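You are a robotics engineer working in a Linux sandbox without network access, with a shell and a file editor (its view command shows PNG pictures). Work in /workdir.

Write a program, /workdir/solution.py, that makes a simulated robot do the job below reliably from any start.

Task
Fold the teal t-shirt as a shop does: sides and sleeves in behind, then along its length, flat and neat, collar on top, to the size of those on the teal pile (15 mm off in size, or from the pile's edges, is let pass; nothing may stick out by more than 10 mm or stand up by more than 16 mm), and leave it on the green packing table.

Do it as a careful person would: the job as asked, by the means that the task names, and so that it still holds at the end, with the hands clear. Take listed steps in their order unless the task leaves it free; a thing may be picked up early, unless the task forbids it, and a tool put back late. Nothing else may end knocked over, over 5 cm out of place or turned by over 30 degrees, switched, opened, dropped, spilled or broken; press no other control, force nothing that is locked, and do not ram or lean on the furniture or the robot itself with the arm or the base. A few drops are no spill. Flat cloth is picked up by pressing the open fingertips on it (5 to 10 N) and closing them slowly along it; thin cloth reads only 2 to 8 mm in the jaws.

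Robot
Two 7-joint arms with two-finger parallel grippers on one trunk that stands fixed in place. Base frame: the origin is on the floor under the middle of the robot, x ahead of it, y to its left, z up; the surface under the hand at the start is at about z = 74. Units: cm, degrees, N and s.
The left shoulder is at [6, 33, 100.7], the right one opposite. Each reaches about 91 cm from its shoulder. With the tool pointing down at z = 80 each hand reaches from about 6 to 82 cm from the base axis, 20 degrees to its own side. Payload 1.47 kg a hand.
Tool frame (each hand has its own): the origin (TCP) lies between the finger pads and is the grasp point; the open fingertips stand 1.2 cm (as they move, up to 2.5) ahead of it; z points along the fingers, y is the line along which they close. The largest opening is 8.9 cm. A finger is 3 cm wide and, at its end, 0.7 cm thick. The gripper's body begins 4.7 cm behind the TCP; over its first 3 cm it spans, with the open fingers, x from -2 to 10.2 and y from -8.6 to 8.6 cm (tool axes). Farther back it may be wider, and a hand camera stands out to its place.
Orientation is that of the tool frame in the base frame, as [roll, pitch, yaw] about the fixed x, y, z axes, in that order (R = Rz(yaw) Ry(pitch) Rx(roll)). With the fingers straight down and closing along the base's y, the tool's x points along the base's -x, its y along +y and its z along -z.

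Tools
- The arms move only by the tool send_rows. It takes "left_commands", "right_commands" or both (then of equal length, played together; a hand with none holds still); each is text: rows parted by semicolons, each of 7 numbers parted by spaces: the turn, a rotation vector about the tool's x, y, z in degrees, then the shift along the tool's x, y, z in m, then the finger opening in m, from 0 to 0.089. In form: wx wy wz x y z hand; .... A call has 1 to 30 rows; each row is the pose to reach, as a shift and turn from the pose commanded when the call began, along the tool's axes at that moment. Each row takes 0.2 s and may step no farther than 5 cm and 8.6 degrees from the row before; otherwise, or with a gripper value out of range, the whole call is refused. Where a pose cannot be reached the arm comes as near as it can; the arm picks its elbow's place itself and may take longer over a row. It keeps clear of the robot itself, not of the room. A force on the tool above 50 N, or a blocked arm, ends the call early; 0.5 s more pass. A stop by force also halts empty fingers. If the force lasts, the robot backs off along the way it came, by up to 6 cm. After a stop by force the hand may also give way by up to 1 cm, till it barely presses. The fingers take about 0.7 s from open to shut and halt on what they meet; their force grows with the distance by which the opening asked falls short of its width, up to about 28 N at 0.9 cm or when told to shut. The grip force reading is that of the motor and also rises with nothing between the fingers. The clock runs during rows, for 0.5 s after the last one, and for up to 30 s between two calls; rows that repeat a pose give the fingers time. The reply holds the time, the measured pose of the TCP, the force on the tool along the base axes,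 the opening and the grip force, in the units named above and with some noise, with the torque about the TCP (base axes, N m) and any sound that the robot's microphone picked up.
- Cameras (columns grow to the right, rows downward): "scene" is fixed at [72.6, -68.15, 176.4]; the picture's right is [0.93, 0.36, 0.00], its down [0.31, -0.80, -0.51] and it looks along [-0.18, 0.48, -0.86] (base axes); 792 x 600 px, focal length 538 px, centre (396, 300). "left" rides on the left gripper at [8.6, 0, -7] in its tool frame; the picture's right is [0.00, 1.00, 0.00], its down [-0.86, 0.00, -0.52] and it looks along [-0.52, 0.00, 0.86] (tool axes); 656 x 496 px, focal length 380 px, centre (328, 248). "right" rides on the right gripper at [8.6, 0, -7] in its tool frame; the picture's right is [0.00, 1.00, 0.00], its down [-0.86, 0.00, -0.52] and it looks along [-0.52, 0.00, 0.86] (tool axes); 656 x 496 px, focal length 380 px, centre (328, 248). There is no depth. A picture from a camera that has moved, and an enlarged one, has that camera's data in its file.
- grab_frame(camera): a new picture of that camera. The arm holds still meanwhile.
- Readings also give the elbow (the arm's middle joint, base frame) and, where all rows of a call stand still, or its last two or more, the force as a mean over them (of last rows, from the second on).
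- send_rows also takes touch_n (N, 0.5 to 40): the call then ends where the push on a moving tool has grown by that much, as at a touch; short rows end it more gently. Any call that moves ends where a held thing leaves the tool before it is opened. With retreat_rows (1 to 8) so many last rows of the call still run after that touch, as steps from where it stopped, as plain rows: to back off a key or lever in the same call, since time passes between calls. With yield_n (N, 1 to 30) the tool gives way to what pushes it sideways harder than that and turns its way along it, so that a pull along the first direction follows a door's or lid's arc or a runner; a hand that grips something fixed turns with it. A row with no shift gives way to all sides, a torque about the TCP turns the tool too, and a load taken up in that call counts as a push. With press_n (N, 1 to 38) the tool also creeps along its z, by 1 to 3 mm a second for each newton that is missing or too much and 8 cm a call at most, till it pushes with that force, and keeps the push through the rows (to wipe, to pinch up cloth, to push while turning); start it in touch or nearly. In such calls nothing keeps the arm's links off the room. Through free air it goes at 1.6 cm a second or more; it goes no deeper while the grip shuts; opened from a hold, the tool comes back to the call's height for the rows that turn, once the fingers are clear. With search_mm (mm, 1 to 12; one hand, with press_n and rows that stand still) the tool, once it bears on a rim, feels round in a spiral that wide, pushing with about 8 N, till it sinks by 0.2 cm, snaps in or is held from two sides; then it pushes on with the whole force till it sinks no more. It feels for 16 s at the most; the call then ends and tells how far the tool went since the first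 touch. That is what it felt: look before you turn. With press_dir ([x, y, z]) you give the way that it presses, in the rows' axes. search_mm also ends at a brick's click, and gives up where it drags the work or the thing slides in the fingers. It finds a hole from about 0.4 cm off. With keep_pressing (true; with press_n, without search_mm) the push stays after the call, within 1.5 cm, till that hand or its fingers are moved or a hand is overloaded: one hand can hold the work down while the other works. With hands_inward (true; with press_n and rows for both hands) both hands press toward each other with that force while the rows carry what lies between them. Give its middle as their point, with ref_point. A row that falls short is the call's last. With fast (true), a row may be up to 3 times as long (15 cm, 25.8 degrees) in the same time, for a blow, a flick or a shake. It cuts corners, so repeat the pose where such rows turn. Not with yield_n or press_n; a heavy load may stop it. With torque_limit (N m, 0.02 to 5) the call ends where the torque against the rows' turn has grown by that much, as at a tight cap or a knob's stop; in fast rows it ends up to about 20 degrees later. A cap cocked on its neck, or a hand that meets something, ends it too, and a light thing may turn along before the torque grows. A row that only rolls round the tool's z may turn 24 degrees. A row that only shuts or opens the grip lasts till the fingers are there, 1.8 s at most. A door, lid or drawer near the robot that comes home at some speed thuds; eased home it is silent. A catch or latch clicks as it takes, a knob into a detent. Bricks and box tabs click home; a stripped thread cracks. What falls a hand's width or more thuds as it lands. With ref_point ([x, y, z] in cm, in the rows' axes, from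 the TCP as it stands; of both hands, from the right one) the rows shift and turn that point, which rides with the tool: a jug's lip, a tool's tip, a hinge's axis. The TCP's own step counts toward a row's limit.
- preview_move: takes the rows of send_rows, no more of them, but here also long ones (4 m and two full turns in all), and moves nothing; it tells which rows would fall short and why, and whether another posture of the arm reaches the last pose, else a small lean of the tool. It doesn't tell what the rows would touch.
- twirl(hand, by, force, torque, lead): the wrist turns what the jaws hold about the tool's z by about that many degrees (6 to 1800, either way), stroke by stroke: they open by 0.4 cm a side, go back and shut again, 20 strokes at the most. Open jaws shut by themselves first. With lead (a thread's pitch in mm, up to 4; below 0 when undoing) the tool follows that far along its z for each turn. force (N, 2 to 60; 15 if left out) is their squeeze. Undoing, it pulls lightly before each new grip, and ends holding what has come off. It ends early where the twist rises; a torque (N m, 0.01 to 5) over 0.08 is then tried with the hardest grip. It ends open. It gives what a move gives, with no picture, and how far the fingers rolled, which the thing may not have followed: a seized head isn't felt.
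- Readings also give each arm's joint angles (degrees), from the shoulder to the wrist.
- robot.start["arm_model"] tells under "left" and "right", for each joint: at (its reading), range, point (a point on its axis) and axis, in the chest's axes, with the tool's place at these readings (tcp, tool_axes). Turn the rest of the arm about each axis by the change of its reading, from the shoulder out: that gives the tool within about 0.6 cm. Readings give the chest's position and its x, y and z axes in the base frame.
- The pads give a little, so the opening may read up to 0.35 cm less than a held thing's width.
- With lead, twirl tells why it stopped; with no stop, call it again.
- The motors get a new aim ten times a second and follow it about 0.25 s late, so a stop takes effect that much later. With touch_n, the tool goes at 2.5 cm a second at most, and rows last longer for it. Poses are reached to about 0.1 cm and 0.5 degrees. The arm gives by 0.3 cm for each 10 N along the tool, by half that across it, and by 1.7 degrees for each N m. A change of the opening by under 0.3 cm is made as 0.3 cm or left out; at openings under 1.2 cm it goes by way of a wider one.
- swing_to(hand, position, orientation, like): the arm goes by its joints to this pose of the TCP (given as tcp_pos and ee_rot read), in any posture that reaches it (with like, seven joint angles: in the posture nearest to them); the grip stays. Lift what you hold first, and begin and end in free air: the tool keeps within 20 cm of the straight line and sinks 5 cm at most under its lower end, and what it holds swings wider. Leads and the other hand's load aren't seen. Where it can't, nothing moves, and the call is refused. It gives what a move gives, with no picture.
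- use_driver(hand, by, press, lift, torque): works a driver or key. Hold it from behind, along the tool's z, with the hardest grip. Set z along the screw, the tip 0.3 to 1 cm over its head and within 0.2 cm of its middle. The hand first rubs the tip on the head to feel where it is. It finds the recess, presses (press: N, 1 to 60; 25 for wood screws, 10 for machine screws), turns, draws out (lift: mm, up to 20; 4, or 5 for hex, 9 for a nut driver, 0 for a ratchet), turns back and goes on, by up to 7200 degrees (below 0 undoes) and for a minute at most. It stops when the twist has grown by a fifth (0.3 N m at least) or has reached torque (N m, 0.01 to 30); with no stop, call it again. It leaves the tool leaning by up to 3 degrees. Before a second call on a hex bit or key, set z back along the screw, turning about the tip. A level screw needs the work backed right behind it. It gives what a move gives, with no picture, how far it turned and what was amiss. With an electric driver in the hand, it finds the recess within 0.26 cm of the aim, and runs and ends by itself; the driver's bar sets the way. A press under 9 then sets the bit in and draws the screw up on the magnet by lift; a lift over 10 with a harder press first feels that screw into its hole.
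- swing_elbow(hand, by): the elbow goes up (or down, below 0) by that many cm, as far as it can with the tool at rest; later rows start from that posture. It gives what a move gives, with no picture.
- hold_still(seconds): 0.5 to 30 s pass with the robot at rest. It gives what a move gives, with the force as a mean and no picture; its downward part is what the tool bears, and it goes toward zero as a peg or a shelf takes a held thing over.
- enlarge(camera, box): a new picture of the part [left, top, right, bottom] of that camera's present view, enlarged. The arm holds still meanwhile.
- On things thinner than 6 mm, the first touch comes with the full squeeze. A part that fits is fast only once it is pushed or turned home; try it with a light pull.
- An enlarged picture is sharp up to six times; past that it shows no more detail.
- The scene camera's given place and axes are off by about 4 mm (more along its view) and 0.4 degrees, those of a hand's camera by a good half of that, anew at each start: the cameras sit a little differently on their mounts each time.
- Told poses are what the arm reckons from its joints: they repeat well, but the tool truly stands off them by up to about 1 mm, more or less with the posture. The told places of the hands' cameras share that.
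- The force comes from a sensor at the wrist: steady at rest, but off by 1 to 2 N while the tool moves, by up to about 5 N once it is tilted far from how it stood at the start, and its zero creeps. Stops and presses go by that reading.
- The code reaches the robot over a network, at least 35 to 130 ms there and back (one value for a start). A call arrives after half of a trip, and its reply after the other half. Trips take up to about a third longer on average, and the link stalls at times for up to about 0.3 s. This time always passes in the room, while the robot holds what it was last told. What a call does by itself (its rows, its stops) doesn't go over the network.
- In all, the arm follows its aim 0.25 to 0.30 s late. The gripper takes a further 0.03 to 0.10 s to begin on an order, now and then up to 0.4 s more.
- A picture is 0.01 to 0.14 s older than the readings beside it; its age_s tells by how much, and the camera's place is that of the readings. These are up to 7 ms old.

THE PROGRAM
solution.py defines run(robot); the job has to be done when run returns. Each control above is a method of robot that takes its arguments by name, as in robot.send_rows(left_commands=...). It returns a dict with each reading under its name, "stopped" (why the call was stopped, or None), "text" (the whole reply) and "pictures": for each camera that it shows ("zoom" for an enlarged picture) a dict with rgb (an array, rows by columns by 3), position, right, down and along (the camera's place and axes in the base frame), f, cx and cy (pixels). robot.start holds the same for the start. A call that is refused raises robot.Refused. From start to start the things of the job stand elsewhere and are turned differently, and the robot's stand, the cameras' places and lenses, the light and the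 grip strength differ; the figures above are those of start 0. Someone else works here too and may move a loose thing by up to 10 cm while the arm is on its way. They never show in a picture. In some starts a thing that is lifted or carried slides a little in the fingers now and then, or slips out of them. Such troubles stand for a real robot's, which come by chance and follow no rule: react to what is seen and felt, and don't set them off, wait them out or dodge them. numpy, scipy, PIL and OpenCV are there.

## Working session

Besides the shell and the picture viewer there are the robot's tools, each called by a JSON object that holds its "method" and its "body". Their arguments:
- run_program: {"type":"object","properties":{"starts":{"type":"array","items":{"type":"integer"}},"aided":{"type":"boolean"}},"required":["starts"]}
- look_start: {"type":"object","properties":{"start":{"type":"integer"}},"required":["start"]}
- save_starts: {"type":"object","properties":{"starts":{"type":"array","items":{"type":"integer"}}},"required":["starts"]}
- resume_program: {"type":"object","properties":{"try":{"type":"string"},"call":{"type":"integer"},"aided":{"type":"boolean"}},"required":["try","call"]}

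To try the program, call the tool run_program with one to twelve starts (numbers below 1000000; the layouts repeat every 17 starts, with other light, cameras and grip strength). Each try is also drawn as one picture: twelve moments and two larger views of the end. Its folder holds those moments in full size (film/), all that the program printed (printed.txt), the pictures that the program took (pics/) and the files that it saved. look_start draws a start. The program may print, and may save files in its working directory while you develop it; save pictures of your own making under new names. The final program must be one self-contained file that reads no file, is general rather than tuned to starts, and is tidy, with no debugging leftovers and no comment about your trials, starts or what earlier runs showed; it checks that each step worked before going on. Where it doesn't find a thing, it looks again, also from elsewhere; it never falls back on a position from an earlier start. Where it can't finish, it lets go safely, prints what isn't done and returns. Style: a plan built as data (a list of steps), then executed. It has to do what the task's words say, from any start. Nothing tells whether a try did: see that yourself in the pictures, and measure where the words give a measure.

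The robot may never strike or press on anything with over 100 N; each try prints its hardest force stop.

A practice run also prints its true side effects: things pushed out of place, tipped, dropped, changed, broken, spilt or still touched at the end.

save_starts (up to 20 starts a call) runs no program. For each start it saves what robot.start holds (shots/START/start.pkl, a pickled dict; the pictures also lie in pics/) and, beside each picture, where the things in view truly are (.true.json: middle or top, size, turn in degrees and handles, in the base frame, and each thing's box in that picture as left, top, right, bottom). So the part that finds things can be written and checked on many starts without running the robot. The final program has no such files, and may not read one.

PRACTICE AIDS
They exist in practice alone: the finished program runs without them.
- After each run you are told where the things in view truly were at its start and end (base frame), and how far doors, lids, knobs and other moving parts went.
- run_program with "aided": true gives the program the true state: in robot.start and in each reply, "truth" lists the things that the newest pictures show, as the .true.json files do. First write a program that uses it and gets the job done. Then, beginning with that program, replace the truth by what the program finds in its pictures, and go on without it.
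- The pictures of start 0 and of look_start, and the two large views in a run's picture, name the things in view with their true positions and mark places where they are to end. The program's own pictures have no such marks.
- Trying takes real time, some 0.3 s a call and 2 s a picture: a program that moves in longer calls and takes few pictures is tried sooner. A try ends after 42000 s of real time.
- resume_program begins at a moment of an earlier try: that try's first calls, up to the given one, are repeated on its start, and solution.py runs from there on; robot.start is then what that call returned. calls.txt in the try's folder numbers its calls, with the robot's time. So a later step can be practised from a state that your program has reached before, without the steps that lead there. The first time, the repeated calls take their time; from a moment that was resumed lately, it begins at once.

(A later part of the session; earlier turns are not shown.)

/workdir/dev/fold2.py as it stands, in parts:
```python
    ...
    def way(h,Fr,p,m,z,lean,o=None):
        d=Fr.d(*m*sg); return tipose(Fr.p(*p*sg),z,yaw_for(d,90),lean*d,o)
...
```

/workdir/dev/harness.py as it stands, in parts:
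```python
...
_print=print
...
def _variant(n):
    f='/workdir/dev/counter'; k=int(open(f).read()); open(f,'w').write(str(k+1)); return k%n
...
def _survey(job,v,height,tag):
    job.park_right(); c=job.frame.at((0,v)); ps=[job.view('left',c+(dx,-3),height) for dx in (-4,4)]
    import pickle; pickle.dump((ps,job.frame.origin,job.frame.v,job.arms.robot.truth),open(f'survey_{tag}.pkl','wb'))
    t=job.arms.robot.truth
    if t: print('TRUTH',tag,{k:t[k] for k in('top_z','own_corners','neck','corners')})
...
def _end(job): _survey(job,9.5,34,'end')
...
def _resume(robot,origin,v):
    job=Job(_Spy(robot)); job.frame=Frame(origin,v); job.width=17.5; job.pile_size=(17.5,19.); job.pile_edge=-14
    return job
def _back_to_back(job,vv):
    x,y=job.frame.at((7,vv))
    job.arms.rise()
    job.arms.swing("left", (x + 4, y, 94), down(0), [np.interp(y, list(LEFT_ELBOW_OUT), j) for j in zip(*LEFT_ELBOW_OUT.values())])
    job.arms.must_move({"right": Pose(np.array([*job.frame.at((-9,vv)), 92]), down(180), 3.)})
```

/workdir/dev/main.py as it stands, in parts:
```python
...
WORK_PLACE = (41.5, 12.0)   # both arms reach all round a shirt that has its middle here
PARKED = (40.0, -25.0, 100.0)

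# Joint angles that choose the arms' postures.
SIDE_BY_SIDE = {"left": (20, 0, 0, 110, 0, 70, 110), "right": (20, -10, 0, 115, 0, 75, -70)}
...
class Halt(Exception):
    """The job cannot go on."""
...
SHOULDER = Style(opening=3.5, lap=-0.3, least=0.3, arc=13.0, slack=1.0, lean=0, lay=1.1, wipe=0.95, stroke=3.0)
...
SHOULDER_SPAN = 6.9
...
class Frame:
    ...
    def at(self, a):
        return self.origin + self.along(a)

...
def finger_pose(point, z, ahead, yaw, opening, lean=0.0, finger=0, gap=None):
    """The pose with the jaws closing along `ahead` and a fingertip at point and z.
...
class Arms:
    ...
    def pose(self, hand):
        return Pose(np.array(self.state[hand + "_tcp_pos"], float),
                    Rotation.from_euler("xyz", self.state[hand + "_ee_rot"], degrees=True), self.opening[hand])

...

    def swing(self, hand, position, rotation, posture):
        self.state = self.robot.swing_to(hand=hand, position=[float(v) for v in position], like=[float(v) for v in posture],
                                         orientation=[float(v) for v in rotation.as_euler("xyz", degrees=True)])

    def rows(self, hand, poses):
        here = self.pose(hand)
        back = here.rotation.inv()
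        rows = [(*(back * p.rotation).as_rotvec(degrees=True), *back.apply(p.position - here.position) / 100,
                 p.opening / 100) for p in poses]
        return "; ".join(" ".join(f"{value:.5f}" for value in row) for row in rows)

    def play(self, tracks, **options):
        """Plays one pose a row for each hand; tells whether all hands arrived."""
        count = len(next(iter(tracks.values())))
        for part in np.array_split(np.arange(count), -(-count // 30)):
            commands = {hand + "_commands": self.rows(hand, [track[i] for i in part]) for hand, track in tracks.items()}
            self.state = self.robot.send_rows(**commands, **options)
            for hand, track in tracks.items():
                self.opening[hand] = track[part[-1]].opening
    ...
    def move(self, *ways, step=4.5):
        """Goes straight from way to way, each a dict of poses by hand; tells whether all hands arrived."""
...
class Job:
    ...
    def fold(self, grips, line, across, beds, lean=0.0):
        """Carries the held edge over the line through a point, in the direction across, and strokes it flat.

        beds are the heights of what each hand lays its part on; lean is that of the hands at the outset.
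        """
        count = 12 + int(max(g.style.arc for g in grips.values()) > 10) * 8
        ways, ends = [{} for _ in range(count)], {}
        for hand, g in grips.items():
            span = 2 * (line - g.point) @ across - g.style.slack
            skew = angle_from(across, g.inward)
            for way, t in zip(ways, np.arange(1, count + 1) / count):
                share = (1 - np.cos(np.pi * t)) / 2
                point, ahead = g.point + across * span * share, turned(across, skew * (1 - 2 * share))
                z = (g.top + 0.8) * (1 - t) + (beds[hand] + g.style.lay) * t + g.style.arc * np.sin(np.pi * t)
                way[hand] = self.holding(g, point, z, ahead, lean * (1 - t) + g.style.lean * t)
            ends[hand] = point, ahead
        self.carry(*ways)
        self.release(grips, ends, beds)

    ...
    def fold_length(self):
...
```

```bash
cd /workdir; python3 dev/show.py end '01[1-3]*'; cat > dev/sum.sh <<'E'
for r in /workdir/runs/$1; do echo "== $(basename $r) $(cat $r/printed.txt | tr '\n' ' ' | cut -c1-200)"; grep -h "^OUT\|shift\|STOP\|Stopped\|^NOTE" $r/log.txt | tr '\n' '|' | sed 's/|OUT/\nOUT/g; s/  */ /g; s/, /,/g; s/ edge \[[^]]*\]//g'; echo; grep -A2 "pinch<take" $r/log.txt | grep -o "^ *[lr] \|gap [0-9.]*" | tr -d '\n' | sed 's/  */ /g; s/ [lr] gap [2-5]\.[0-9]*//g; s/ gap//g'; echo; done
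E
bash dev/sum.sh '01[1-3]*'; grep -A2 "_pat" runs/011*/log.txt | cut -c1-90
```

```text
OUT near [8.7,8.8,8.6,8.5,8.2,8.1,7.9,7.7,7.7] far [8.9,8.9,8.9,8.9,8.9,9.0,9.1,9.0,8.9] v [-1. 39.] area 664| shift [-0.41 0.13]| shift [-0.11 0.01]|
 l 0.2 r 0.41
== 012_start1 variant 1 
OUT near [8.8,8.7,8.6,8.5,8.2,8.2,7.9,7.7,7.6] far [8.9,9.0,9.0,9.0,9.0,8.9,9.0,9.1,9.0] v [-1. 39.] area 664| shift [-0.44 0.1 ]| shift [-0.13 -0.04]|
 l 0.23 r 0.43
== 013_start1 variant 2 
OUT near [8.8,8.7,8.6,8.5,8.2,8.2,7.9,7.7,7.6] far [8.9,8.9,9.0,9.0,9.0,8.9,9.0,9.0,9.0] v [-1.1 39. ] area 664| shift [-0.42 0.12]| shift [-0.13 -0.05]|
 l 0.61 r 0.61
#20 _back_to_back<_pat t=90.4 real=348 
     l [52.95, 7.45, 94.03] [-180, 0, 0] F [0.3, -0.1, -0.7] gap 8.84 gf 0.0 q [-35, 50, 8
#21 _back_to_back<_pat t=93.4 real=351 
     r [33.03, 7.79, 91.9] [-180, 0, 180] F [0.1, -0.3, 0.0] gap 2.99 gf 0.1 q [61, 7, -5,
#22 _pat<run t=94.6 real=352 
     l [48.71, 7.43, 82.4] [180, 0, -1] F [0.0, -0.1, -0.8] gap 2.41 gf 0.1 q [-37, 53, 79
     r [35.11, 7.6, 82.35] [180, 0, 179] F [-0.2, -0.7, 0.0] gap 2.55 gf 0.0 q [62, 17, -7
#23 _pat<run t=96.5 real=394 
     l [48.76, 7.89, 77.93] [180, 0, -1] F [0.1, 0.1, 0.9] gap 2.35 gf 0.1 q [-34, 56, 73,
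     r [35.16, 8.24, 77.96] [-180, 0, 179] F [-0.3, -0.4, 0.9] gap 2.29 gf 0.9 q [61, 23, 
#24 _pat<run t=97.6 real=418 
     l [48.82, 7.94, 81.41] [180, 0, -1] F [0.2, -0.1, -0.6] gap 2.41 gf 0.1 q [-37, 55, 7
     r [35.21, 8.12, 81.39] [180, 0, 179] F [-0.3, -0.3, 0.3] gap 2.23 gf 0.0 q [61, 19, -
#25 _pat<run t=99.2 real=442 
     l [48.57, 2.39, 77.96] [-180, 0, -1] F [0.4, -0.3, 1.5] gap 2.35 gf 0.0 q [-24, 58, 7
     r [35.01, 2.76, 77.88] [-180, 0, 179] F [-0.2, -0.6, 1.1] gap 2.23 gf 0.1 q [58, 17, 
#26 _pat<run t=100.2 real=467 
     l [48.67, 2.45, 81.36] [180, 0, -1] F [0.2, -0.2, -1.1] gap 2.41 gf 0.0 q [-26, 56, 7
     r [35.06, 2.59, 81.44] [-180, 0, 179] F [-0.1, -0.7, 0.2] gap 2.23 gf 0.0 q [58, 12, 
#27 _pat<run t=101.8 real=489 
     l [48.51, -4.56, 77.68] [180, 0, -1] F [0.8, 0.0, 0.4] gap 2.41 gf 0.7 q [-12, 62, 69
     r [34.97, -4.27, 77.7] [180, 0, 179] F [0.0, -0.2, 1.3] gap 2.23 gf 0.3 q [53, 10, -8
#28 _pat<run t=102.8 real=513 
     l [48.51, -4.58, 81.38] [-180, 0, -1] F [0.3, -0.1, -0.9] gap 2.41 gf 0.0 q [-12, 58,
     r [34.87, -4.26, 81.37] [-180, 0, 179] F [-0.3, -0.3, 0.6] gap 2.23 gf 0.0 q [53, 4, 
```

View /workdir/pics/end.png

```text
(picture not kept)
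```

```bash
cd /workdir; python3 - <<'E'
s=open('dev/main.py').read()
old=s[s.index("    def swing(self"):s.index("    def rows(self")]
new='''    def swing(self, hand, position, rotation, posture):
        """Goes to a pose in the posture nearest to the given one; by a roomier place if there is no direct way."""
        def go(position, rotation, posture):
            self.state = self.robot.swing_to(
                hand=hand, position=[float(v) for v in position], like=[float(v) for v in posture],
                orientation=[float(v) for v in rotation.as_euler("xyz", degrees=True)])

        for detour in (None, *ROOMY[hand]):
            try:
                if detour:
                    go(detour, self.pose(hand).rotation, self.state[hand + "_joint angles"])
                    go(detour, rotation, posture)
                return go(position, rotation, posture)
            except self.robot.Refused:
                continue
        raise Halt(f"the {hand} arm finds no way")

'''
s=s.replace(old,new)
s=s.replace("PARKED = (40.0, -25.0, 100.0)\n",'PARKED = (40.0, -25.0, 100.0)\nROOMY = {"left": [(50, 20, 102), (55, 32, 108)], "right": [(45, -20, 102), (50, -32, 108)]}\n')
s=s.replace('count = 12 + int(max(g.style.arc for g in grips.values()) > 10) * 8','count = max(12, int(max((line - g.point) @ across for g in grips.values()) * 1.4))')
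open('dev/main.py','w').write(s)
E
cat > dev/e9.py <<'E'
def _pat(job,spots):
    F=job.frame; _back_to_back(job,15)
    P=lambda u,v,z:{h:finger_pose(F.at((s*u,v)),z,F.v,y,2.4) for h,s,y in (('left',1,0),('right',-1,180))}
    job.arms.move(P(6.8,15,80))
    for v,z in spots:
        job.arms.move(P(6.8,v,78.3),P(6.8,v,76.5),P(6.8,v,z),P(6.8,v,z),P(6.8,v,76.5),P(6.8,v,79))
def run(robot):
    global SHOULDER,SHOULDER_SLOPE,SHOULDER_SPAN
    k=_variant(3); job=_resume(robot,(41.7,-6.9),(0,1)); _print('variant',k)
    SHOULDER_SLOPE=0.; SHOULDER=replace(SHOULDER,least=.12,lap=.6,opening=3.2,arc=7,slack=1.2)
    if k==1: SHOULDER=replace(SHOULDER,arc=4.)
    if k==2: SHOULDER=replace(SHOULDER,arc=5.5,lap=1.2,opening=3.,stroke=3.8,wipe=.6,lay=.9)
    job.fold_length(); _end(job)
    if k==0: _pat(job,((15.5,75.2),(11,75.2),(2.5,75.0))); _survey(job,9.5,34,'end2')
E
echo 0 > dev/counter; cat dev/main.py dev/harness.py dev/e9.py > solution.py
```

```text
(no output)
```

{"method": "resume_program", "body": {"try": "runs/010_start1", "call": 41, "aided": true}}

```text
start 1: the program ran to its end; ended at 110 s after 32 calls; force stops 0; side effects: none; picture: runs/014_start1/film.png
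truly, at the start (base frame, cm): green packing table top [52.5, 8.0, 74.0], turned 90.0 degrees; teal t-shirt middle [47.7, 13.5, 74.2], its own corners (two of the hem, then the upper outer ends) [[63.5, -6.4, 74.2], [33.5, -7.6, 74.3], [24.3, 22.7, 74.3], [70.3, 24.5, 74.3]], the middle of its top edge [47.0, 31.5, 74.2], 100% lying open; folded teal t-shirt middle [36.7, -23.6, 77.0], turned -89.0 degrees; folded teal t-shirt middle [37.3, -23.1, 75.0], turned -91.0 degrees; white laundry tub middle [63.9, -28.4, 78.2], turned -85.0 degrees; yellow polishing cloth middle [68.5, 55.1, 76.3], its own corners [[65.3, 56.3, 74.7], [66.2, 48.7, 74.1], [70.3, 59.1, 78.3], [73.0, 68.9, 73.7]], 22% lying open
truly, at the end (base frame, cm): green packing table top [52.5, 8.0, 74.0], turned 90.0 degrees; teal t-shirt middle [41.8, 3.1, 75.0], its own corners (two of the hem, then the upper outer ends) [[46.7, -7.0, 75.5], [38.1, -7.1, 75.6], [46.8, 1.9, 75.3], [37.9, 3.0, 74.8]], the middle of its top edge [41.4, -5.6, 74.6], 30% lying open; folded teal t-shirt middle [36.7, -23.6, 77.0], turned -89.0 degrees; folded teal t-shirt middle [37.3, -23.1, 75.0], turned -91.0 degrees; white laundry tub middle [63.9, -28.4, 78.2], turned -85.0 degrees
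variant 0
```

{"method": "resume_program", "body": {"try": "runs/010_start1", "call": 41, "aided": true}}

```text
start 1: the program ran to its end; ended at 89 s after 19 calls; force stops 0; side effects: none; picture: runs/015_start1/film.png
truly, at the start (base frame, cm): green packing table top [52.5, 8.0, 74.0], turned 90.0 degrees; teal t-shirt middle [47.7, 13.5, 74.2], its own corners (two of the hem, then the upper outer ends) [[63.5, -6.4, 74.2], [33.5, -7.6, 74.3], [24.3, 22.7, 74.3], [70.3, 24.5, 74.3]], the middle of its top edge [47.0, 31.5, 74.2], 100% lying open; folded teal t-shirt middle [36.7, -23.6, 77.0], turned -89.0 degrees; folded teal t-shirt middle [37.3, -23.1, 75.0], turned -91.0 degrees; white laundry tub middle [63.9, -28.4, 78.2], turned -85.0 degrees; yellow polishing cloth middle [68.5, 55.1, 76.3], its own corners [[65.3, 56.3, 74.7], [66.2, 48.7, 74.1], [70.3, 59.1, 78.3], [73.0, 68.9, 73.7]], 22% lying open
truly, at the end (base frame, cm): green packing table top [52.5, 8.0, 74.0], turned 90.0 degrees; teal t-shirt middle [41.8, 3.5, 75.2], its own corners (two of the hem, then the upper outer ends) [[46.5, -7.3, 75.5], [36.6, -7.0, 75.8], [47.1, 2.8, 75.7], [39.7, 5.6, 74.5]], the middle of its top edge [41.2, -4.4, 74.6], 31% lying open; folded teal t-shirt middle [36.7, -23.6, 77.0], turned -89.0 degrees; folded teal t-shirt middle [37.3, -23.1, 75.0], turned -91.0 degrees; white laundry tub middle [63.9, -28.4, 78.2], turned -85.0 degrees
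variant 1
```

{"method": "resume_program", "body": {"try": "runs/010_start1", "call": 41, "aided": true}}

```text
start 1: the program ran to its end; ended at 89 s after 19 calls; force stops 0; side effects: none; picture: runs/016_start1/film.png
truly, at the start (base frame, cm): green packing table top [52.5, 8.0, 74.0], turned 90.0 degrees; teal t-shirt middle [47.7, 13.5, 74.2], its own corners (two of the hem, then the upper outer ends) [[63.5, -6.4, 74.2], [33.5, -7.6, 74.3], [24.3, 22.7, 74.3], [70.3, 24.5, 74.3]], the middle of its top edge [47.0, 31.5, 74.2], 100% lying open; folded teal t-shirt middle [36.7, -23.6, 77.0], turned -89.0 degrees; folded teal t-shirt middle [37.3, -23.1, 75.0], turned -91.0 degrees; white laundry tub middle [63.9, -28.4, 78.2], turned -85.0 degrees; yellow polishing cloth middle [68.5, 55.1, 76.3], its own corners [[65.3, 56.3, 74.7], [66.2, 48.7, 74.1], [70.3, 59.1, 78.3], [73.0, 68.9, 73.7]], 22% lying open
truly, at the end (base frame, cm): green packing table top [52.5, 8.0, 74.0], turned 90.0 degrees; teal t-shirt middle [41.8, 3.3, 75.1], its own corners (two of the hem, then the upper outer ends) [[46.8, -7.1, 75.4], [37.6, -7.0, 75.8], [47.1, 2.4, 75.4], [37.0, 2.2, 74.9]], the middle of its top edge [41.6, -5.1, 74.6], 30% lying open; folded teal t-shirt middle [36.7, -23.6, 77.0], turned -89.0 degrees; folded teal t-shirt middle [37.3, -23.1, 75.0], turned -91.0 degrees; white laundry tub middle [63.9, -28.4, 78.2], turned -85.0 degrees
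variant 2
```

```bash
cd /workdir; python3 dev/show.py end '01[4-6]*'; bash dev/sum.sh '01[4-6]*' | grep -v OUT
```

```text
== 014_start1 variant 0 
 l 0.41 r 0.41
== 015_start1 variant 1 
 l 0.43 r 0.64
== 016_start1 variant 2 
 l 0.2 r 0.43
```

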